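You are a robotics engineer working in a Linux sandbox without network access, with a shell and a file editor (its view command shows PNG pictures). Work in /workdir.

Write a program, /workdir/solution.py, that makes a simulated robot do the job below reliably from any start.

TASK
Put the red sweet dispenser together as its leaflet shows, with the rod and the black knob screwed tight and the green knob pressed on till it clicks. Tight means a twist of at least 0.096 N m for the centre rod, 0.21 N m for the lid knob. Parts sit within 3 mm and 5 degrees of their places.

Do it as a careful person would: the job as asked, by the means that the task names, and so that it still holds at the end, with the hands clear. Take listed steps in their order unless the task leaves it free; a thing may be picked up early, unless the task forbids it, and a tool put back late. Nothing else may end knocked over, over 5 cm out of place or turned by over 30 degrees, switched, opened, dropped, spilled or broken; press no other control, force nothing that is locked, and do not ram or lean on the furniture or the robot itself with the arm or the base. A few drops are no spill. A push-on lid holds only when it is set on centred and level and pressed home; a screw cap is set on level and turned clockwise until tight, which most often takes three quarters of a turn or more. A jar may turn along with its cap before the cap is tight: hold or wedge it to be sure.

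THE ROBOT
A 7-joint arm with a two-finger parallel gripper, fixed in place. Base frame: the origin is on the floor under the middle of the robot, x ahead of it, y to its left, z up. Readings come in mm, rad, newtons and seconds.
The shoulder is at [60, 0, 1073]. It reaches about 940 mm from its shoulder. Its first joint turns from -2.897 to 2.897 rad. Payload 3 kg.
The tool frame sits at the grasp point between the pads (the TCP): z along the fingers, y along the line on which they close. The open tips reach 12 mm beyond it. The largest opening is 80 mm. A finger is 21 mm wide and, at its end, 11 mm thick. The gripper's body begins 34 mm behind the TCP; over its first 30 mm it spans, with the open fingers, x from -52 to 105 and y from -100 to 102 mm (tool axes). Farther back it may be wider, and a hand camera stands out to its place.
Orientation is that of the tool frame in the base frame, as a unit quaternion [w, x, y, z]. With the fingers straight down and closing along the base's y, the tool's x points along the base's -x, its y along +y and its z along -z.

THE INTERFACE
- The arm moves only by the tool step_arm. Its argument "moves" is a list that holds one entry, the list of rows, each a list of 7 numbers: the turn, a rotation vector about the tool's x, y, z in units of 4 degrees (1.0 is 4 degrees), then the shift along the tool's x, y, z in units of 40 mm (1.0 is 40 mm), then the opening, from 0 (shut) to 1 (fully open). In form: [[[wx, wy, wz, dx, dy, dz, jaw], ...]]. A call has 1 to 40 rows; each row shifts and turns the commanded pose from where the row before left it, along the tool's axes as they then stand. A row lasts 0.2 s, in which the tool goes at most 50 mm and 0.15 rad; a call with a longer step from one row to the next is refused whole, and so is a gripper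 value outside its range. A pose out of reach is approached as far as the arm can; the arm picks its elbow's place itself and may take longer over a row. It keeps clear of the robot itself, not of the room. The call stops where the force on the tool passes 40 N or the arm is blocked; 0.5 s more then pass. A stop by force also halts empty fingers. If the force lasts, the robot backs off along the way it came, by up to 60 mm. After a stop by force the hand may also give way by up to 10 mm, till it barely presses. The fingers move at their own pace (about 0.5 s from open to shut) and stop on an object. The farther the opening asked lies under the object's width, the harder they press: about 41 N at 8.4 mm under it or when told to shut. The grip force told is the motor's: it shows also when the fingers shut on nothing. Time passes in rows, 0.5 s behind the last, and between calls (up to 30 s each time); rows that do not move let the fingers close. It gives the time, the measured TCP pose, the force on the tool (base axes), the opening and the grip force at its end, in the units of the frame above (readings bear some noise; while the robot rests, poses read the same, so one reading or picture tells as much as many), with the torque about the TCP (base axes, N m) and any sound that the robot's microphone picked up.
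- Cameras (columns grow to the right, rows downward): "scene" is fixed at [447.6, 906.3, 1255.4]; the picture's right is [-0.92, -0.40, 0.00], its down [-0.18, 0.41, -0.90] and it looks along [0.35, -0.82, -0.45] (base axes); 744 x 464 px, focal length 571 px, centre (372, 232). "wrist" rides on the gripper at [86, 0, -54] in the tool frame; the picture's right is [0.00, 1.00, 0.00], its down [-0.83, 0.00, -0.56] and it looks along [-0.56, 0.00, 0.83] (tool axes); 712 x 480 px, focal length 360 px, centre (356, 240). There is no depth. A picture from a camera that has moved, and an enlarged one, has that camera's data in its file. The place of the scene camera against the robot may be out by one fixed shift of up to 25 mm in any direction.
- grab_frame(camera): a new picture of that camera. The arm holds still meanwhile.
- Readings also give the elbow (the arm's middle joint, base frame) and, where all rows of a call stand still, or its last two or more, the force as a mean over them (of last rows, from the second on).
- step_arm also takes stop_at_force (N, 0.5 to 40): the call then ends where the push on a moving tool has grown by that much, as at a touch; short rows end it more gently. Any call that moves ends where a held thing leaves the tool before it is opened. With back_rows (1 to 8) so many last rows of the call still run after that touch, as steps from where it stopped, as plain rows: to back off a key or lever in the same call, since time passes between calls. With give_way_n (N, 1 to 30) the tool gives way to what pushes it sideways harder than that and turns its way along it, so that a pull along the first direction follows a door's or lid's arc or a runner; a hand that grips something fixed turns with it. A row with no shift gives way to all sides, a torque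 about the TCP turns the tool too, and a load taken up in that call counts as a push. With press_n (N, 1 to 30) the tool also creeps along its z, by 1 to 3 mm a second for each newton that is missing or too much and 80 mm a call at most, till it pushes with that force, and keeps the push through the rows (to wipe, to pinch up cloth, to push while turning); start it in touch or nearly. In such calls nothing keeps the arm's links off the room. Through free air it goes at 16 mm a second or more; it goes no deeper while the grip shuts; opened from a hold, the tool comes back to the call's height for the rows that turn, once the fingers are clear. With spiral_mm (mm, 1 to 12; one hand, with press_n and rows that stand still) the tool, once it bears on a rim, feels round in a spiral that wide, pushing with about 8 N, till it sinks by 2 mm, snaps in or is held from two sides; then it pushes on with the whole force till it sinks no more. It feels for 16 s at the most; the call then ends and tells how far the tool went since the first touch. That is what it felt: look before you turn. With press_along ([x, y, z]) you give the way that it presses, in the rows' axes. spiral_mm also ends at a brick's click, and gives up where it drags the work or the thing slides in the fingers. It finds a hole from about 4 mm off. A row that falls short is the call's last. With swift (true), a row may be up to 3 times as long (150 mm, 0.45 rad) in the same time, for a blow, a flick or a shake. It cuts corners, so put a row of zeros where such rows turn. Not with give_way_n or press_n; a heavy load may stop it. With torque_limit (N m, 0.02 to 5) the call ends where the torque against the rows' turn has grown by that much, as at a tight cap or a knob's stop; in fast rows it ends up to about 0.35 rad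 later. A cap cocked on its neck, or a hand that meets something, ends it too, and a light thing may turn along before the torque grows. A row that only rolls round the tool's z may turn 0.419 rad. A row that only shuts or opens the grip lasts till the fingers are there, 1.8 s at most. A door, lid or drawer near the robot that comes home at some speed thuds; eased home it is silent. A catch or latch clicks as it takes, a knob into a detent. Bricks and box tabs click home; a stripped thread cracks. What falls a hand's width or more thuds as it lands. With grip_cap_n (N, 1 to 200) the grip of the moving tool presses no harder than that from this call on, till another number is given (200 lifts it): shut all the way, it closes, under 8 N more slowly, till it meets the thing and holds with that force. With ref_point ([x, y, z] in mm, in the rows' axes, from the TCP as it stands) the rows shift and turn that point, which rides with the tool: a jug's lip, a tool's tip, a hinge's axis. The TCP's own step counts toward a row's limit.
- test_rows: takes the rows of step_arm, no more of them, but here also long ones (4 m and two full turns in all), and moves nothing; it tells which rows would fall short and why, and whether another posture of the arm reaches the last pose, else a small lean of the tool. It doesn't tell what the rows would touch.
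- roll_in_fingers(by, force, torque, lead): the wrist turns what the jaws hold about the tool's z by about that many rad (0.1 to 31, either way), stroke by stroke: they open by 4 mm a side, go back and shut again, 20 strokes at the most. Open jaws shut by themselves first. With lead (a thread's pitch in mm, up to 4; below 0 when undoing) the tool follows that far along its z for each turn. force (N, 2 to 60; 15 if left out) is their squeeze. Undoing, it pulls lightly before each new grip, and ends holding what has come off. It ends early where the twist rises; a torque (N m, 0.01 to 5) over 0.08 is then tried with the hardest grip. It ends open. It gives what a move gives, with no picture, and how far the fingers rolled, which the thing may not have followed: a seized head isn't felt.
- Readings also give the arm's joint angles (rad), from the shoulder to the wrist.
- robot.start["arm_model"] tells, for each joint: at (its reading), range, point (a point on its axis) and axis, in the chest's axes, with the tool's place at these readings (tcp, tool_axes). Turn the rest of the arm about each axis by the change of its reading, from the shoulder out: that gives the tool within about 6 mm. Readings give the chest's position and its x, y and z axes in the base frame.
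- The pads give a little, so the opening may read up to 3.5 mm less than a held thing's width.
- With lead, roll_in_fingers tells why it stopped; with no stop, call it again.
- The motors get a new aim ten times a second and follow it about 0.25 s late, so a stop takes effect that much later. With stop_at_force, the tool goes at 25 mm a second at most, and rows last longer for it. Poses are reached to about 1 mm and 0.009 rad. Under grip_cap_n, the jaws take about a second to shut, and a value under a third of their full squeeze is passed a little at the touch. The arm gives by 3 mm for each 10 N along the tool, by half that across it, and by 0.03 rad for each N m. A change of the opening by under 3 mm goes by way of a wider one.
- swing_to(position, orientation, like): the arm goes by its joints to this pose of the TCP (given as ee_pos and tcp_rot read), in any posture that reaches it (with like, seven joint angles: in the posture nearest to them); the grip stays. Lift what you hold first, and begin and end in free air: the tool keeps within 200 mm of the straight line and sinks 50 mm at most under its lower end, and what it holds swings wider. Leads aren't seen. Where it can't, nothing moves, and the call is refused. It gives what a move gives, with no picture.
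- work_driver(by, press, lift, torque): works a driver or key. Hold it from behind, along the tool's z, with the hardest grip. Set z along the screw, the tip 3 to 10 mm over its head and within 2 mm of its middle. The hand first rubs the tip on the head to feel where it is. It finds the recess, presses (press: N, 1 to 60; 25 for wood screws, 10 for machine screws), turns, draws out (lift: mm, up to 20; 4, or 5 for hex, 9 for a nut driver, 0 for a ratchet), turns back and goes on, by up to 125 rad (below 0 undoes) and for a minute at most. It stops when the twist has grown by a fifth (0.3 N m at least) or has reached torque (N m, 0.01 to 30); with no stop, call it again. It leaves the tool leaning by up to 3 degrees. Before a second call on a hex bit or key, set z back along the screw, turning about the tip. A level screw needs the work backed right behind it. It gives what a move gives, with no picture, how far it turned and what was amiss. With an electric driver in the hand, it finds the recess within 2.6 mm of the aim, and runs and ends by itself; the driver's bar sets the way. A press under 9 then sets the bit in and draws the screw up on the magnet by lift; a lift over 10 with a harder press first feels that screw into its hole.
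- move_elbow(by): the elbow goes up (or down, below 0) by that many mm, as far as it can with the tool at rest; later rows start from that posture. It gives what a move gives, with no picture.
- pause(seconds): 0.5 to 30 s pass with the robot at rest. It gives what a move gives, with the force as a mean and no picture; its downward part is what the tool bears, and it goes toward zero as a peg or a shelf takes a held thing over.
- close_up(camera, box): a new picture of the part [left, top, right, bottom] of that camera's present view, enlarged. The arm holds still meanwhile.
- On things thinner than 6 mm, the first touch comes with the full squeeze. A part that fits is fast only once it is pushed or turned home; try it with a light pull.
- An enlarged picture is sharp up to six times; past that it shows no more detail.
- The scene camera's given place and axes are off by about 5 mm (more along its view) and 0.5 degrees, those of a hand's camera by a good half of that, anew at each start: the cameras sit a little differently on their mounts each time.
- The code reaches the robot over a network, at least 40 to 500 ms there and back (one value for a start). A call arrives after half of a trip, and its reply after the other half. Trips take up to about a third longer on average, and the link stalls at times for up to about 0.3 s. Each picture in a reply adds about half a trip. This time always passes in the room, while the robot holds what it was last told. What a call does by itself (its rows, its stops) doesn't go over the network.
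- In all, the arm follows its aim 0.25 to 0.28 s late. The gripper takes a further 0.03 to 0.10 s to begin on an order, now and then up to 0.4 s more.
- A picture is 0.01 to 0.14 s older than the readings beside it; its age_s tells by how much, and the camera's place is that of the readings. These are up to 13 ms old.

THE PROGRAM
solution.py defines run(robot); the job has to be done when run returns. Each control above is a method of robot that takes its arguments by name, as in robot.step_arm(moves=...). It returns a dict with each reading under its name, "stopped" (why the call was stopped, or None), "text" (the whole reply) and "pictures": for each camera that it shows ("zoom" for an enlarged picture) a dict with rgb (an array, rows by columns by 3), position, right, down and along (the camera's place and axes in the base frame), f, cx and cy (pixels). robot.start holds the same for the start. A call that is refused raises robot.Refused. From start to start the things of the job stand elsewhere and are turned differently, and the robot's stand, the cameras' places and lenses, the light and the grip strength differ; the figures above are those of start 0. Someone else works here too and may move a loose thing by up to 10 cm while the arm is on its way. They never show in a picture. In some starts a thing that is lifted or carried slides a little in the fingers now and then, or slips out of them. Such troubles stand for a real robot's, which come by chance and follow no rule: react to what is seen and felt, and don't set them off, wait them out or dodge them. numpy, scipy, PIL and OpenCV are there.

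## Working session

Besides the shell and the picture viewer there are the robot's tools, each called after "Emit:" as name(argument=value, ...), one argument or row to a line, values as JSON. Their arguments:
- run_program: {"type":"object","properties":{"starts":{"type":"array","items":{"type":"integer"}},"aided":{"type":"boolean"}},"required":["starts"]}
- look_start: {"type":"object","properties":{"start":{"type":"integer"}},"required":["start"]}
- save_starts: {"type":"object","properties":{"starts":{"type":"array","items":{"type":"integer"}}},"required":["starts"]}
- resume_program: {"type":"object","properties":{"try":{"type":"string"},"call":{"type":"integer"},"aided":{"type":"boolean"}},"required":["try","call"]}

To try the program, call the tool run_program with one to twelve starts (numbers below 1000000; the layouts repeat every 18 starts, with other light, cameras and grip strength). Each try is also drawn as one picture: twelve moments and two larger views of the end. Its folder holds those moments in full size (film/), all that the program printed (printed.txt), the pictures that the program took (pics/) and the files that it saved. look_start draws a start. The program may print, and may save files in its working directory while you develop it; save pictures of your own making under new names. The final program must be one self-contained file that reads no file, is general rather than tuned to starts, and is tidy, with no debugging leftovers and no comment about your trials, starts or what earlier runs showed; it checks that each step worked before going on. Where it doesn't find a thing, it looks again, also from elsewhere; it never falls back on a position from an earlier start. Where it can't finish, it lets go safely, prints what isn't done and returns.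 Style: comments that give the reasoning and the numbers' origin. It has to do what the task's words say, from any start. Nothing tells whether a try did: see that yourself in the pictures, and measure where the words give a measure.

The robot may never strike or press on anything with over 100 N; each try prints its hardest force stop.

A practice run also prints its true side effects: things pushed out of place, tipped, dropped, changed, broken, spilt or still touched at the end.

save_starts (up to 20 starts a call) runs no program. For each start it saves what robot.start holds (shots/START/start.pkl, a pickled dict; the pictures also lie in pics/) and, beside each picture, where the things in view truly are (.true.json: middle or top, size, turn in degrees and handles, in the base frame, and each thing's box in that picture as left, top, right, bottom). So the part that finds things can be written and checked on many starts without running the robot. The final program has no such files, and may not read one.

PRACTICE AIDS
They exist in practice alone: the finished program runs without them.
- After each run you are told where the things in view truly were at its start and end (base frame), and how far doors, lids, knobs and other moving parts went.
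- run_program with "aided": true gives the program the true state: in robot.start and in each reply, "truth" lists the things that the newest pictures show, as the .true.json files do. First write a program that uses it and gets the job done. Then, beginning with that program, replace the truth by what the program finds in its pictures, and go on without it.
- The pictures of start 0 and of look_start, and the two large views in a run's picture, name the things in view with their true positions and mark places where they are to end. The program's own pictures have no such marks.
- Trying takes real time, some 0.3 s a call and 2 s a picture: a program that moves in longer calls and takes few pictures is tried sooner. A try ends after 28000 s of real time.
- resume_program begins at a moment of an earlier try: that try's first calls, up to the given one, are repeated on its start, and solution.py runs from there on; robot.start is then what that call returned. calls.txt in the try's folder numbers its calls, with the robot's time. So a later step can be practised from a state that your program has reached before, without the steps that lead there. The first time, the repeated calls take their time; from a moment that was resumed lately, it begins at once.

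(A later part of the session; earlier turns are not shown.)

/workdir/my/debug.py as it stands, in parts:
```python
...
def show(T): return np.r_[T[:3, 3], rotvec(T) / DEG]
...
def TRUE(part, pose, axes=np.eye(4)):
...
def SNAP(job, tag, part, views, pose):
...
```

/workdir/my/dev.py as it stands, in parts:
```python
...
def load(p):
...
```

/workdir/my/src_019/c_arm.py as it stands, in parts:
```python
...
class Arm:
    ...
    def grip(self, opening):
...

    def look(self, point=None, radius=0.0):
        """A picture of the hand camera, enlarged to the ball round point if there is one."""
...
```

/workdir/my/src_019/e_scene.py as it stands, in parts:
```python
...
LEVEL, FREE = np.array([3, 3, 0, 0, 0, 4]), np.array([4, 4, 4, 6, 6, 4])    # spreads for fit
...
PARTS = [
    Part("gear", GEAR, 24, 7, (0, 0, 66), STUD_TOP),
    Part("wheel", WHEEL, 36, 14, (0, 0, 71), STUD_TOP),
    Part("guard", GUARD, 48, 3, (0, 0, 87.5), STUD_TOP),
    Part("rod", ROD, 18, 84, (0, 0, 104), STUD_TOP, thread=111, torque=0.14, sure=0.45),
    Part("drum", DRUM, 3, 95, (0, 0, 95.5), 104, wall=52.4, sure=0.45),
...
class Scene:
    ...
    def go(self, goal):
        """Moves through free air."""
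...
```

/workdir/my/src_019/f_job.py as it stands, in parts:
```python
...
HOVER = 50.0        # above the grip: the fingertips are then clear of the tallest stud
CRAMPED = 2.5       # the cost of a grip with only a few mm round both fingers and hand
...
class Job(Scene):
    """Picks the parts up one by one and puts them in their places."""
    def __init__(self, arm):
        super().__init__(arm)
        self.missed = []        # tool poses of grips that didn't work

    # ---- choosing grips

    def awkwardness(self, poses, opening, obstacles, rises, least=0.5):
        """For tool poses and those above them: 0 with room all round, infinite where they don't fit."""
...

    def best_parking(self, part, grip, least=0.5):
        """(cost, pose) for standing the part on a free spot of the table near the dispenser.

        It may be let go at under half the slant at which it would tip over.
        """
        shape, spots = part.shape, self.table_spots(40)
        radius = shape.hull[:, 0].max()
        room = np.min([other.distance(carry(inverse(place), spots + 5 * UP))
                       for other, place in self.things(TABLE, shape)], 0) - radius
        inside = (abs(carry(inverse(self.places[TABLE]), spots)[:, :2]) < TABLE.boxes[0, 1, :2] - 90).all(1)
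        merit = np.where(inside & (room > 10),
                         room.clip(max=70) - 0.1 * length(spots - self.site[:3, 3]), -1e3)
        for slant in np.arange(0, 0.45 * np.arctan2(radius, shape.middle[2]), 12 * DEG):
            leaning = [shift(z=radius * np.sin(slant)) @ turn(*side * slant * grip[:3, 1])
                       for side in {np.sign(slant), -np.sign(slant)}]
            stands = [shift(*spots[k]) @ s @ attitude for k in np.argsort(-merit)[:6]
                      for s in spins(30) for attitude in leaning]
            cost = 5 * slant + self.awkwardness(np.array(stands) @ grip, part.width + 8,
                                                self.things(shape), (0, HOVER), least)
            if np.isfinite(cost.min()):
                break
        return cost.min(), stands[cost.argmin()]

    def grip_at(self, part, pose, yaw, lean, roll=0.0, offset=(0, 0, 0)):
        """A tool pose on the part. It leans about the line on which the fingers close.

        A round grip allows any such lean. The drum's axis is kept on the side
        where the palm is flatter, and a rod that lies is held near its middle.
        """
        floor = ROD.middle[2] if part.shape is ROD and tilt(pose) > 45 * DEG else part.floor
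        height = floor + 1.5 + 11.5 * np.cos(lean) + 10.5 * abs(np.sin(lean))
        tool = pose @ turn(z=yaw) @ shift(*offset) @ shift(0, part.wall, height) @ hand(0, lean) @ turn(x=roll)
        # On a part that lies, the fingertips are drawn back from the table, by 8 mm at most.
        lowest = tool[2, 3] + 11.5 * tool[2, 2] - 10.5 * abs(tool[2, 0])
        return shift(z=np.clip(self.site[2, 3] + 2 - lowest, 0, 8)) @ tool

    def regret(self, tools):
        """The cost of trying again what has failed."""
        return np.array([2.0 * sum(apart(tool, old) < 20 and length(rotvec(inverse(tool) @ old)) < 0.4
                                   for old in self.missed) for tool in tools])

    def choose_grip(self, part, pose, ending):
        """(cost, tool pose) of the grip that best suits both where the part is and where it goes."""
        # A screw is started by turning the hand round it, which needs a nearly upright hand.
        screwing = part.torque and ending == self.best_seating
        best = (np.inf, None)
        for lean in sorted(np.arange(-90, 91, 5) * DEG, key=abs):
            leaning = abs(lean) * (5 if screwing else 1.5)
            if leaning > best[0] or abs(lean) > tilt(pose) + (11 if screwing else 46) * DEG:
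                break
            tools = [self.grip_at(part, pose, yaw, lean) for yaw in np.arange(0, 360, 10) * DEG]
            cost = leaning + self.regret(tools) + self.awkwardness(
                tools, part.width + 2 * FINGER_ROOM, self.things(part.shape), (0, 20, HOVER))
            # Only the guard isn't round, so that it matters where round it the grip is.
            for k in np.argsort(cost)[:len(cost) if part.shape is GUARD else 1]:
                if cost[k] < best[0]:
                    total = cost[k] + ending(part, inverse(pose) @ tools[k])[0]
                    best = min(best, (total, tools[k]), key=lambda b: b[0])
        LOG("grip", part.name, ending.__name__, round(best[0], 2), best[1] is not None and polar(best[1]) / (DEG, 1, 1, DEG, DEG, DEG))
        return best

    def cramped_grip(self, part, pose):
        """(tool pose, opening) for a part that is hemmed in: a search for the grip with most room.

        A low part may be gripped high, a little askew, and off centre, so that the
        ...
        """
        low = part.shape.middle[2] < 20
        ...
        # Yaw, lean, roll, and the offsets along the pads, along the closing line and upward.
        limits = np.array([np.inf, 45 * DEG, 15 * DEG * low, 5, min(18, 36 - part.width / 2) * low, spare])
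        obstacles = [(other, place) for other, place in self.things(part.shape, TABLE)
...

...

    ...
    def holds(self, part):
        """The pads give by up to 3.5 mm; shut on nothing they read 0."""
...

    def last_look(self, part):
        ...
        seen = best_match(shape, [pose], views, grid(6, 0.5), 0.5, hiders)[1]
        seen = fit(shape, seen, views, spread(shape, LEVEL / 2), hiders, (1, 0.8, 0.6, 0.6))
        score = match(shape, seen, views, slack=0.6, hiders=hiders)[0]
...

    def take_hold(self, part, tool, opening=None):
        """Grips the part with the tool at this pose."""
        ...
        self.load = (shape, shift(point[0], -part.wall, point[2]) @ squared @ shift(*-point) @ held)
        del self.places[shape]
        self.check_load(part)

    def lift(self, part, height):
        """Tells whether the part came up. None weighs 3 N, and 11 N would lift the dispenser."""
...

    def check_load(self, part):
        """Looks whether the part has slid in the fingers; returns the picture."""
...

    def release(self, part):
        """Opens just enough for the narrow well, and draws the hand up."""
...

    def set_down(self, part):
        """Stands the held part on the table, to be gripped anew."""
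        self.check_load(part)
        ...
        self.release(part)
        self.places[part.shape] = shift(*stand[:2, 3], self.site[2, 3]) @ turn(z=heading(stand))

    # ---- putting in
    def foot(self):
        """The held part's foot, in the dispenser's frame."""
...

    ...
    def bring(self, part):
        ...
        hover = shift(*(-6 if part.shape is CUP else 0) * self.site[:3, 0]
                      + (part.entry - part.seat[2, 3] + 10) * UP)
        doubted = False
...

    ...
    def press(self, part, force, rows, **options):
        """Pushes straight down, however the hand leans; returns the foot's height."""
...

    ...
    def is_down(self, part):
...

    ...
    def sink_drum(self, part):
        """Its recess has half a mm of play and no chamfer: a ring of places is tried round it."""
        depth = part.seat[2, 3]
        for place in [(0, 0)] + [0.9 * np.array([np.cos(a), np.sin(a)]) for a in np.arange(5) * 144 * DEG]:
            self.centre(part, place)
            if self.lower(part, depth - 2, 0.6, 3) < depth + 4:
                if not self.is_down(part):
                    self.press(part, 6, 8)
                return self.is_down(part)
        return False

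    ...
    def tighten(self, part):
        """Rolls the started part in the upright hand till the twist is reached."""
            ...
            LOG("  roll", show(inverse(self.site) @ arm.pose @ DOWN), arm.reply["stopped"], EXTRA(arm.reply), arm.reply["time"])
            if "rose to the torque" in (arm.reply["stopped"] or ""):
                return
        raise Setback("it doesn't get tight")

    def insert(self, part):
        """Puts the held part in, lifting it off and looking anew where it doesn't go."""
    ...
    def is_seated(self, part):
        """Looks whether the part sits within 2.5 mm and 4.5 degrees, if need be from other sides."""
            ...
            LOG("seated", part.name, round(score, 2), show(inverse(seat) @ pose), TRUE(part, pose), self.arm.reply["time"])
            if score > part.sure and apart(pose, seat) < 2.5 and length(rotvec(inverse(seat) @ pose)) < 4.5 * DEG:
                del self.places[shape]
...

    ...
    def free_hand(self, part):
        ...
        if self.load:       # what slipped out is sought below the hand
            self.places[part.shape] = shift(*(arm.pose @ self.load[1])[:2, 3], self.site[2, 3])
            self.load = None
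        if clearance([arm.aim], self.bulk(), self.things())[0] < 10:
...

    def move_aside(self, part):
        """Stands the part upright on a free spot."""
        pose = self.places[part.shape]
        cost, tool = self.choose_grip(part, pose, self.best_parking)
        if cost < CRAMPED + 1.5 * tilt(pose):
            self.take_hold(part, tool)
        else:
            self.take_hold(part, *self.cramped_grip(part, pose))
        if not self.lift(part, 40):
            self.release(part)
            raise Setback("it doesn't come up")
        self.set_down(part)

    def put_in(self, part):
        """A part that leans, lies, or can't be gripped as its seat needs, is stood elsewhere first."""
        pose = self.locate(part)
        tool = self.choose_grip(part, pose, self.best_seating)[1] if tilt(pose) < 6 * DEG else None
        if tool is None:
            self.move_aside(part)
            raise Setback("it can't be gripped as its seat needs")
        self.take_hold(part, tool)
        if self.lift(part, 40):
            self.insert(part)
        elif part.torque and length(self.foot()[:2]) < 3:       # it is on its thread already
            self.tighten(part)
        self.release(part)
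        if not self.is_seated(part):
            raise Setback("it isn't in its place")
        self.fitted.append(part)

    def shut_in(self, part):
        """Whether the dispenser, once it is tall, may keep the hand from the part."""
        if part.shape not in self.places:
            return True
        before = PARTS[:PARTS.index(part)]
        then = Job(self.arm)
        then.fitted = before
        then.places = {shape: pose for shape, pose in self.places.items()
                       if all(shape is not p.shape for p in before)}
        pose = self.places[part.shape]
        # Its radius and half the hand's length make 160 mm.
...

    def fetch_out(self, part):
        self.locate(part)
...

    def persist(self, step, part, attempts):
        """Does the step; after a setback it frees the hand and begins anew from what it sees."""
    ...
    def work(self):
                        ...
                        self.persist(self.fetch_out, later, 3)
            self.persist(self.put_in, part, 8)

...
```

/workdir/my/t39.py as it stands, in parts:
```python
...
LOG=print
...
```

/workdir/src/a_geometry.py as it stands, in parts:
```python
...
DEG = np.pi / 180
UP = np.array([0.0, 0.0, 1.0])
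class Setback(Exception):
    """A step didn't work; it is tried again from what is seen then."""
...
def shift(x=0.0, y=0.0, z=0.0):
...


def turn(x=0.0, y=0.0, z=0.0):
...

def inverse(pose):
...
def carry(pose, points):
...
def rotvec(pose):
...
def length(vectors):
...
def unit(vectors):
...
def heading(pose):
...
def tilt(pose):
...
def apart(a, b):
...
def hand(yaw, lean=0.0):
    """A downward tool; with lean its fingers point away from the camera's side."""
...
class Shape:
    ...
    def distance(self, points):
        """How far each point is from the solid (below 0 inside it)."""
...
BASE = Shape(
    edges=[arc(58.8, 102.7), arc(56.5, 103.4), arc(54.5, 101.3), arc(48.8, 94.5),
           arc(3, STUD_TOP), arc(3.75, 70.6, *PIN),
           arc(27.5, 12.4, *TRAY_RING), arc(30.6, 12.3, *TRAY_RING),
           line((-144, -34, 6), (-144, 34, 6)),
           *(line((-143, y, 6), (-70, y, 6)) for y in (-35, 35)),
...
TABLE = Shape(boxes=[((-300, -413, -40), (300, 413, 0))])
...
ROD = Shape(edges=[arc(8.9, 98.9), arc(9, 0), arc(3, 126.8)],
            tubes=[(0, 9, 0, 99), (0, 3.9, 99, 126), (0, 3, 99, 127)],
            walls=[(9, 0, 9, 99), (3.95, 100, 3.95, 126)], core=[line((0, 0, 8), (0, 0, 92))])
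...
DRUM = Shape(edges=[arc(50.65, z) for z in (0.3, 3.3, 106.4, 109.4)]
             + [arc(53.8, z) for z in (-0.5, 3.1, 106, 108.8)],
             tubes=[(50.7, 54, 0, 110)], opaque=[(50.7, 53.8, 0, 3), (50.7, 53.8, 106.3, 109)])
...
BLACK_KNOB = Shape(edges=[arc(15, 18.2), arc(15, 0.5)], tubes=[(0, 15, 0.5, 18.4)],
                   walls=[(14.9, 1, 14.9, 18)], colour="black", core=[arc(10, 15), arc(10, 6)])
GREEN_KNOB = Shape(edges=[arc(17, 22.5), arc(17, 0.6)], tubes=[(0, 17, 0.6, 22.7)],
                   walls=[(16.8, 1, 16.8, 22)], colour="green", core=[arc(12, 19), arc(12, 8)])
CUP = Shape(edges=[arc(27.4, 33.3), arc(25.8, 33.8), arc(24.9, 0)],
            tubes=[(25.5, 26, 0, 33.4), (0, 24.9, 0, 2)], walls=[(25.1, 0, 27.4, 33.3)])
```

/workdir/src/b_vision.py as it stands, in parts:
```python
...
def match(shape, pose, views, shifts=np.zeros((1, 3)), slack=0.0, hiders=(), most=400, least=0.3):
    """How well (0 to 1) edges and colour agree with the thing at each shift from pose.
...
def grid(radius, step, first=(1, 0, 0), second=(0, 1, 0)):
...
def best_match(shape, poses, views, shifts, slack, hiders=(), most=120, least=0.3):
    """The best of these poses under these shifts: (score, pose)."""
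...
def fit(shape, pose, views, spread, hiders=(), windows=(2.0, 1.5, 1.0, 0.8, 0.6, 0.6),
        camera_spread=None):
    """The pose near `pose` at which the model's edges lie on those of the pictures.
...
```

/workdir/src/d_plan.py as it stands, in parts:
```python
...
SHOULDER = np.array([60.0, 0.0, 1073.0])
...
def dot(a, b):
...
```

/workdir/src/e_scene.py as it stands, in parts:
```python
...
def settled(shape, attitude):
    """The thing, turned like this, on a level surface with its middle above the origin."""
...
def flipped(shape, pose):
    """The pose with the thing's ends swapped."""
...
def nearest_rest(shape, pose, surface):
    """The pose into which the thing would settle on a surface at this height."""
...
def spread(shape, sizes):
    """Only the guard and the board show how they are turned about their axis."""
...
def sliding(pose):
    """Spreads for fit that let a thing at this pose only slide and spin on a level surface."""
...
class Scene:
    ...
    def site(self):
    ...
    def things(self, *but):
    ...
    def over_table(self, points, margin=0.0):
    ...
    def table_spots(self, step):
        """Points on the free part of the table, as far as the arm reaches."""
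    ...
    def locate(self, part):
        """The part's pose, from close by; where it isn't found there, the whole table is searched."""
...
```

```bash
cd /workdir && grep -a -h "^seated" runs/019_*/log.txt | awk '{n=$2; s=($3~/^[0-9]/)?$3:$4; if(!(n in lo)||s<lo[n])lo[n]=s; if(s>hi[n])hi[n]=s} END{for(k in lo)print k,lo[k],hi[k]}'; python3 - <<'EOF'
def sub(s,a,b,n=1):
    assert s.count(a)>=1,a
    return s.replace(a,b) if n==0 else s.replace(a,b,n)
p='src/f_job.py'; s=open(p).read()
s=sub(s,'''        self.missed = []        # tool poses of grips that didn't work
''','''        self.missed = []        # tool poses of grips that didn't work
        self.moved = []         # the parts that have been stood aside
''')
a=s.index("    def best_parking("); b=s.index("    def regret(")
s=s[:a]+'''    def best_parking(self, part, grip, least=0.5):
        """(cost, pose) for putting the part on a free spot of the table near the dispenser.

        It may be let go at under half the slant at which it would tip over. The
        hand can't turn it by more than a right angle at a time, so where it can't be
        stood up it is laid on its side, top towards the robot, to be gripped from there.
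        """
        shape, spots = part.shape, self.table_spots(40)
        radius = shape.hull[:, 0].max()
        room = np.min([other.distance(carry(inverse(place), spots + 5 * UP))
                       for other, place in self.things(TABLE, shape)], 0) - shape.radius
        merit = np.where(self.over_table(spots, 90) & (room > 0),
                         room.clip(max=70) - 0.1 * length(spots - self.site[:3, 3]), -1e3)
        slants = list(np.arange(0, 0.45 * np.arctan2(radius, shape.middle[2]), 12 * DEG))
        for slant in slants + [90 * DEG, 102 * DEG] * (shape in (ROD, BLACK_KNOB, GREEN_KNOB, CUP, DRUM)):
            attitudes = [shift(z=2 * (slant > 1)) @ settled(shape, turn(*side * slant * grip[:3, 1]))
                         for side in {np.sign(slant), -np.sign(slant)}]
            stands = np.array([shift(*spots[k]) @ s @ attitude for k in np.argsort(-merit)[:6]
                               for s in spins(30) for attitude in attitudes])
            cost = 5 * slant + self.awkwardness(stands @ grip, part.width + 8, self.things(shape), (0, HOVER), least)
            cost += (slant > 1) * dot(stands[:, :2, 2], unit(stands[:, :2, 3] - SHOULDER[:2]))[:, 0]
            if np.isfinite(cost.min()):
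                break
        return cost.min(), stands[cost.argmin()]

    def grip_at(self, part, pose, yaw, lean, roll=0.0, offset=(0, 0, 0)):
        """A tool pose on the part. It leans about the line on which the fingers close.

        A round grip allows any such lean. The drum's axis is kept on the side
        where the hand bulges less, and a rod that lies is held near its middle.
        """
        if tilt(pose) > 135 * DEG:
            pose = flipped(part.shape, pose)
        floor = ROD.middle[2] - 12 if part.shape is ROD and tilt(pose) > 45 * DEG else part.floor
        height = floor + 1.5 + 11.5 * np.cos(lean) + 10.5 * abs(np.sin(lean))
        tool = pose @ turn(z=yaw) @ shift(*offset) @ shift(0, part.wall, height) @ hand(0, lean) @ turn(x=roll)
        # On a part that lies, the fingertips are drawn back from the table, by 8 mm at most.
        lowest = tool[2, 3] + 11.5 * tool[2, 2] - 10.5 * abs(tool[2, 0])
        return shift(z=np.clip(self.site[2, 3] + 2 - lowest, 0, 8)) @ tool

'''+s[b:]
s=sub(s,'''abs(lean) > tilt(pose) + (11 if screwing else 46) * DEG:''','''abs(lean) > tilt(pose) + (11 if screwing else 61) * DEG:''')
s=sub(s,'''        limits = np.array([np.inf, 45 * DEG, 15 * DEG * low''','''        limits = np.array([np.inf, 45 * DEG + np.arcsin(length(pose[:2, 2]).clip(max=1)), 15 * DEG * low''')
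s=sub(s,"seen = fit(shape, seen, views, spread(shape, LEVEL / 2), hiders, (1, 0.8, 0.6, 0.6))","seen = fit(shape, seen, views, spread(shape, sliding(seen) / 2), hiders, (1, 0.8, 0.6, 0.6))")
s=sub(s,'''        del self.places[shape]
        self.check_load(part)

    def lift''','''        del self.places[shape]
        self.check_load(part, lifted=False)

    def lift''')
a=s.index("    def check_load("); b=s.index("    def release(")
s=s[:a]+'''    def check_load(self, part, lifted=True):
        """Looks whether the part has slid in the fingers; returns the picture."""
        arm, shape = self.arm, part.shape
        if not self.holds(part):
            raise Setback("it slipped out of the fingers")
        pose, hiders = arm.pose @ self.load[1], self.hiders(shape, BASE, *(p.shape for p in self.fitted))
        view = arm.look(carry(pose, shape.middle), shape.radius + 60)
        pose = arm.pose @ self.load[1]
        SNAP(self, "load", part, [view], pose)
        # Between two pads it can only shift along them and pivot; while it stands, only shift level.
        shifts = grid(15, 1, arm.pose[:3, 0], arm.pose[:3, 2])
        guesses = [pose, best_match(shape, [pose], [view], shifts[lifted | (abs(shifts[:, 2]) < 1.5)], 0.6, hiders)[1]]
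        if lifted:
            pivots = [arm.pose @ turn(y=a * DEG) @ self.load[1] for a in range(-30, 31, 2)]
            guesses.append(best_match(shape, pivots, [view], shifts, 0.6, hiders)[1])
        # Each wider guess has to fit clearly better than all before it.
        best = match(shape, pose, [view], slack=0.4, hiders=hiders)[0]
        scores, was = [best], self.load[1]
        for guess in guesses:
            for _ in range(2):
                guess = fit(shape, guess, [view], spread(shape, FREE / 2), hiders, (1.5, 1.2, 1, 0.8, 0.6))
            score = match(shape, guess, [view], slack=0.4, hiders=hiders)[0]
            if score > max(best + 0.09, part.sure):
                self.load = (shape, inverse(arm.pose) @ guess)
            best = max(best, score)
            scores.append(score)
        LOG("  in hand", np.array(scores), show(self.load[1] @ inverse(was)).round(1), TRUE(part, arm.pose @ self.load[1], arm.pose), "SLID" * int(was is not self.load[1]))
        return view

'''+s[b:]
s=sub(s,'''        """Stands the held part on the table, to be gripped anew."""''','''        """Puts the held part on the table, to be gripped anew."""''')
s=sub(s,'''        self.places[part.shape] = shift(*stand[:2, 3], self.site[2, 3]) @ turn(z=heading(stand))
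''','''        self.places[part.shape] = nearest_rest(part.shape, stand, self.site[2, 3])
''')
s=sub(s,"+ (part.entry - part.seat[2, 3] + 10) * UP)","+ (part.entry - part.seat[2, 3] + 18) * UP)")
s=sub(s,'''        """Its recess has half a mm of play and no chamfer: a ring of places is tried round it."""''','''        """Its recess has half a mm of play and no chamfer: a ring of places is tried round it.

        Once it is well inside, it settles level by itself when it is let go.
        """''')
s=sub(s,'''                    self.press(part, 6, 8)
                return self.is_down(part)
        return False''','''                    self.press(part, 6, 8)
                return True
        return False''')
s=sub(s,'''            if "rose to the torque" in (arm.reply["stopped"] or ""):
                return
''','''            if "rose to the torque" in (arm.reply["stopped"] or ""):
                return
            if arm.width < part.width / 2:
                raise Setback("it fell off its thread")
''')
s=sub(s,'''            if score > part.sure and apart(pose, seat) < 2.5 and length(rotvec(inverse(seat) @ pose)) < 4.5 * DEG:''','''            rise = (carry(pose, shape.hull) - carry(seat, shape.hull))[:, 2]
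            if (score > part.sure + 0.1 and apart(pose, seat) < 2.5 and abs(rise).max() < 3
                    and length(rotvec(inverse(seat) @ pose)) < 4.5 * DEG):''')
a=s.index("    def move_aside("); b=s.index("    def fetch_out(")
s=s[:a]+'''    def move_aside(self, part):
        """Stands the part upright on a free spot, or at least brings it nearer to that."""
        pose = self.places[part.shape]
        cost, tool = self.choose_grip(part, pose, self.best_parking)
        if cost < CRAMPED + 4 * tilt(pose) + 6 * (tilt(pose) > 1):
            self.take_hold(part, tool)
        else:
            self.take_hold(part, *self.cramped_grip(part, pose))
        if not self.lift(part, 40):
            self.release(part)
            raise Setback("it doesn't come up")
        self.set_down(part)
        self.moved.append(part)

    def put_in(self, part):
        """A part that leans, lies, or can't well be gripped as its seat needs, is stood elsewhere first."""
        pose = self.locate(part)
        cost, tool = self.choose_grip(part, pose, self.best_seating) if tilt(pose) < 6 * DEG else (np.inf, None)
        if tool is None or cost > CRAMPED + 1 + 2 * self.moved.count(part):
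            self.move_aside(part)
            raise Setback("it can't be gripped as its seat needs")
        self.take_hold(part, tool)
        if self.lift(part, 40):
            self.insert(part)
        elif part.torque and length(self.foot()[:2]) < 3:       # it is on its thread already
            self.tighten(part)
        self.release(part)
        if not self.is_seated(part):
            raise Setback("it isn't in its place")
        self.fitted.append(part)

    def shut_in(self, part):
        """Whether the dispenser, once it is tall, may keep the hand from the part."""
        if part.shape not in self.places:
            return True
        before = PARTS[:PARTS.index(part)]
        then = Job(self.arm)
        then.fitted = before
        then.places = {shape: pose for shape, pose in self.places.items()
                       if all(shape is not p.shape for p in before)}
        pose = self.places[part.shape]
        # Its radius, 59 mm, and the reach of the hand or the forearm's plate, 135 mm, come to under 220 mm.
        return apart(pose, self.site) < 220 and then.choose_grip(part, pose, then.best_parking)[0] > CRAMPED

'''+s[b:]
s=sub(s,"self.persist(self.put_in, part, 8)","self.persist(self.put_in, part, 10)")
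s=sub(s,"            self.places[part.shape] = shift(*(arm.pose @ self.load[1])[:2, 3], self.site[2, 3])\n","            self.places[part.shape] = nearest_rest(part.shape, arm.pose @ self.load[1], self.site[2, 3])\n")
open(p,'w').write(s)
EOF
cat my/t39.py
```

```text
rod 0.82 0.85
guard 0.95 0.97
drum 0.86 0.91
wheel 0.94 0.97
lid 0.91 0.95
gear 0.75 0.84
cup 0.88 0.89
black 0.31 0.97
green 0.96 0.98
src=open('my/t34.py').read().split("if __name__")[0]; exec(src)
LOG=print
for i,n,k in ((6,'green knob',3),(6,'black knob',6),(14,'black knob',3),(1,'black knob',6),(0,'black knob',3),(11,'black knob',3)):
    J=world(i); J.fitted=PARTS[:k]
    for q in J.fitted: J.places.pop(q.shape,None)
    p=PART[n]; pose=J.places[p.shape]; t=time.time(); print(i,n); J.choose_grip(p,pose,J.best_parking)
    for rep in range(2):
        try: tool,op=J.cramped_grip(p,pose); J.missed.append(shift(z=1000)); print('   ',round(op),route(J.arm.aim,raised(tool,HOVER),hand_points(80),J.things()) is not None,round(J.best_parking(p,inverse(pose)@tool)[0],2),round(time.time()-t))
        except Setback as e: print(e)
```

```bash
cd /workdir && ls && ls my src && wc -l src/*.py && cat my/build.sh
```

```text
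my
pics
runs
shots
solution.py
src
start0
my:
basefit.py
build.sh
cals.pkl
debug.py
dev.py
err1.npy
fit0.py
geo.py
leaflets.pkl
lib0.py
m_scene0.png
m_scene1.png
m_wrist0.png
m_wrist1.png
mont.py
o1.txt
o2.txt
partfit.py
quiet.py
refine.py
src_017
src_019
t1.png
t10.py
t11.py
t12.py
t13.py
t14.py
t15.py
t2.png
t20.py
t21.py
t22.py
t23.py
t24.py
t3.py
t30.py
t31.py
t32.py
t33.py
t34.py
t35.py
t36.py
t37.py
t38.py
t39.py
t4.py
t40.py
t41.py
t42.py
t43.py
t44.py
t45.py
t5.py
t6.py
t7.py
t8.py
t9.py
t_base.py
t_base2.py
t_parts.py
tile.py
x1.npy
x1.py
x2.py
x3.py
x4.py
x5.py
x_look.py

src:
a_geometry.py
b_vision.py
c_arm.py
d_plan.py
e_scene.py
f_job.py
  281 src/a_geometry.py
  287 src/b_vision.py
   92 src/c_arm.py
  200 src/d_plan.py
  434 src/e_scene.py
  598 src/f_job.py
 1892 total
cd /workdir; cat src/*.py my/debug.py $1 > solution.py
```

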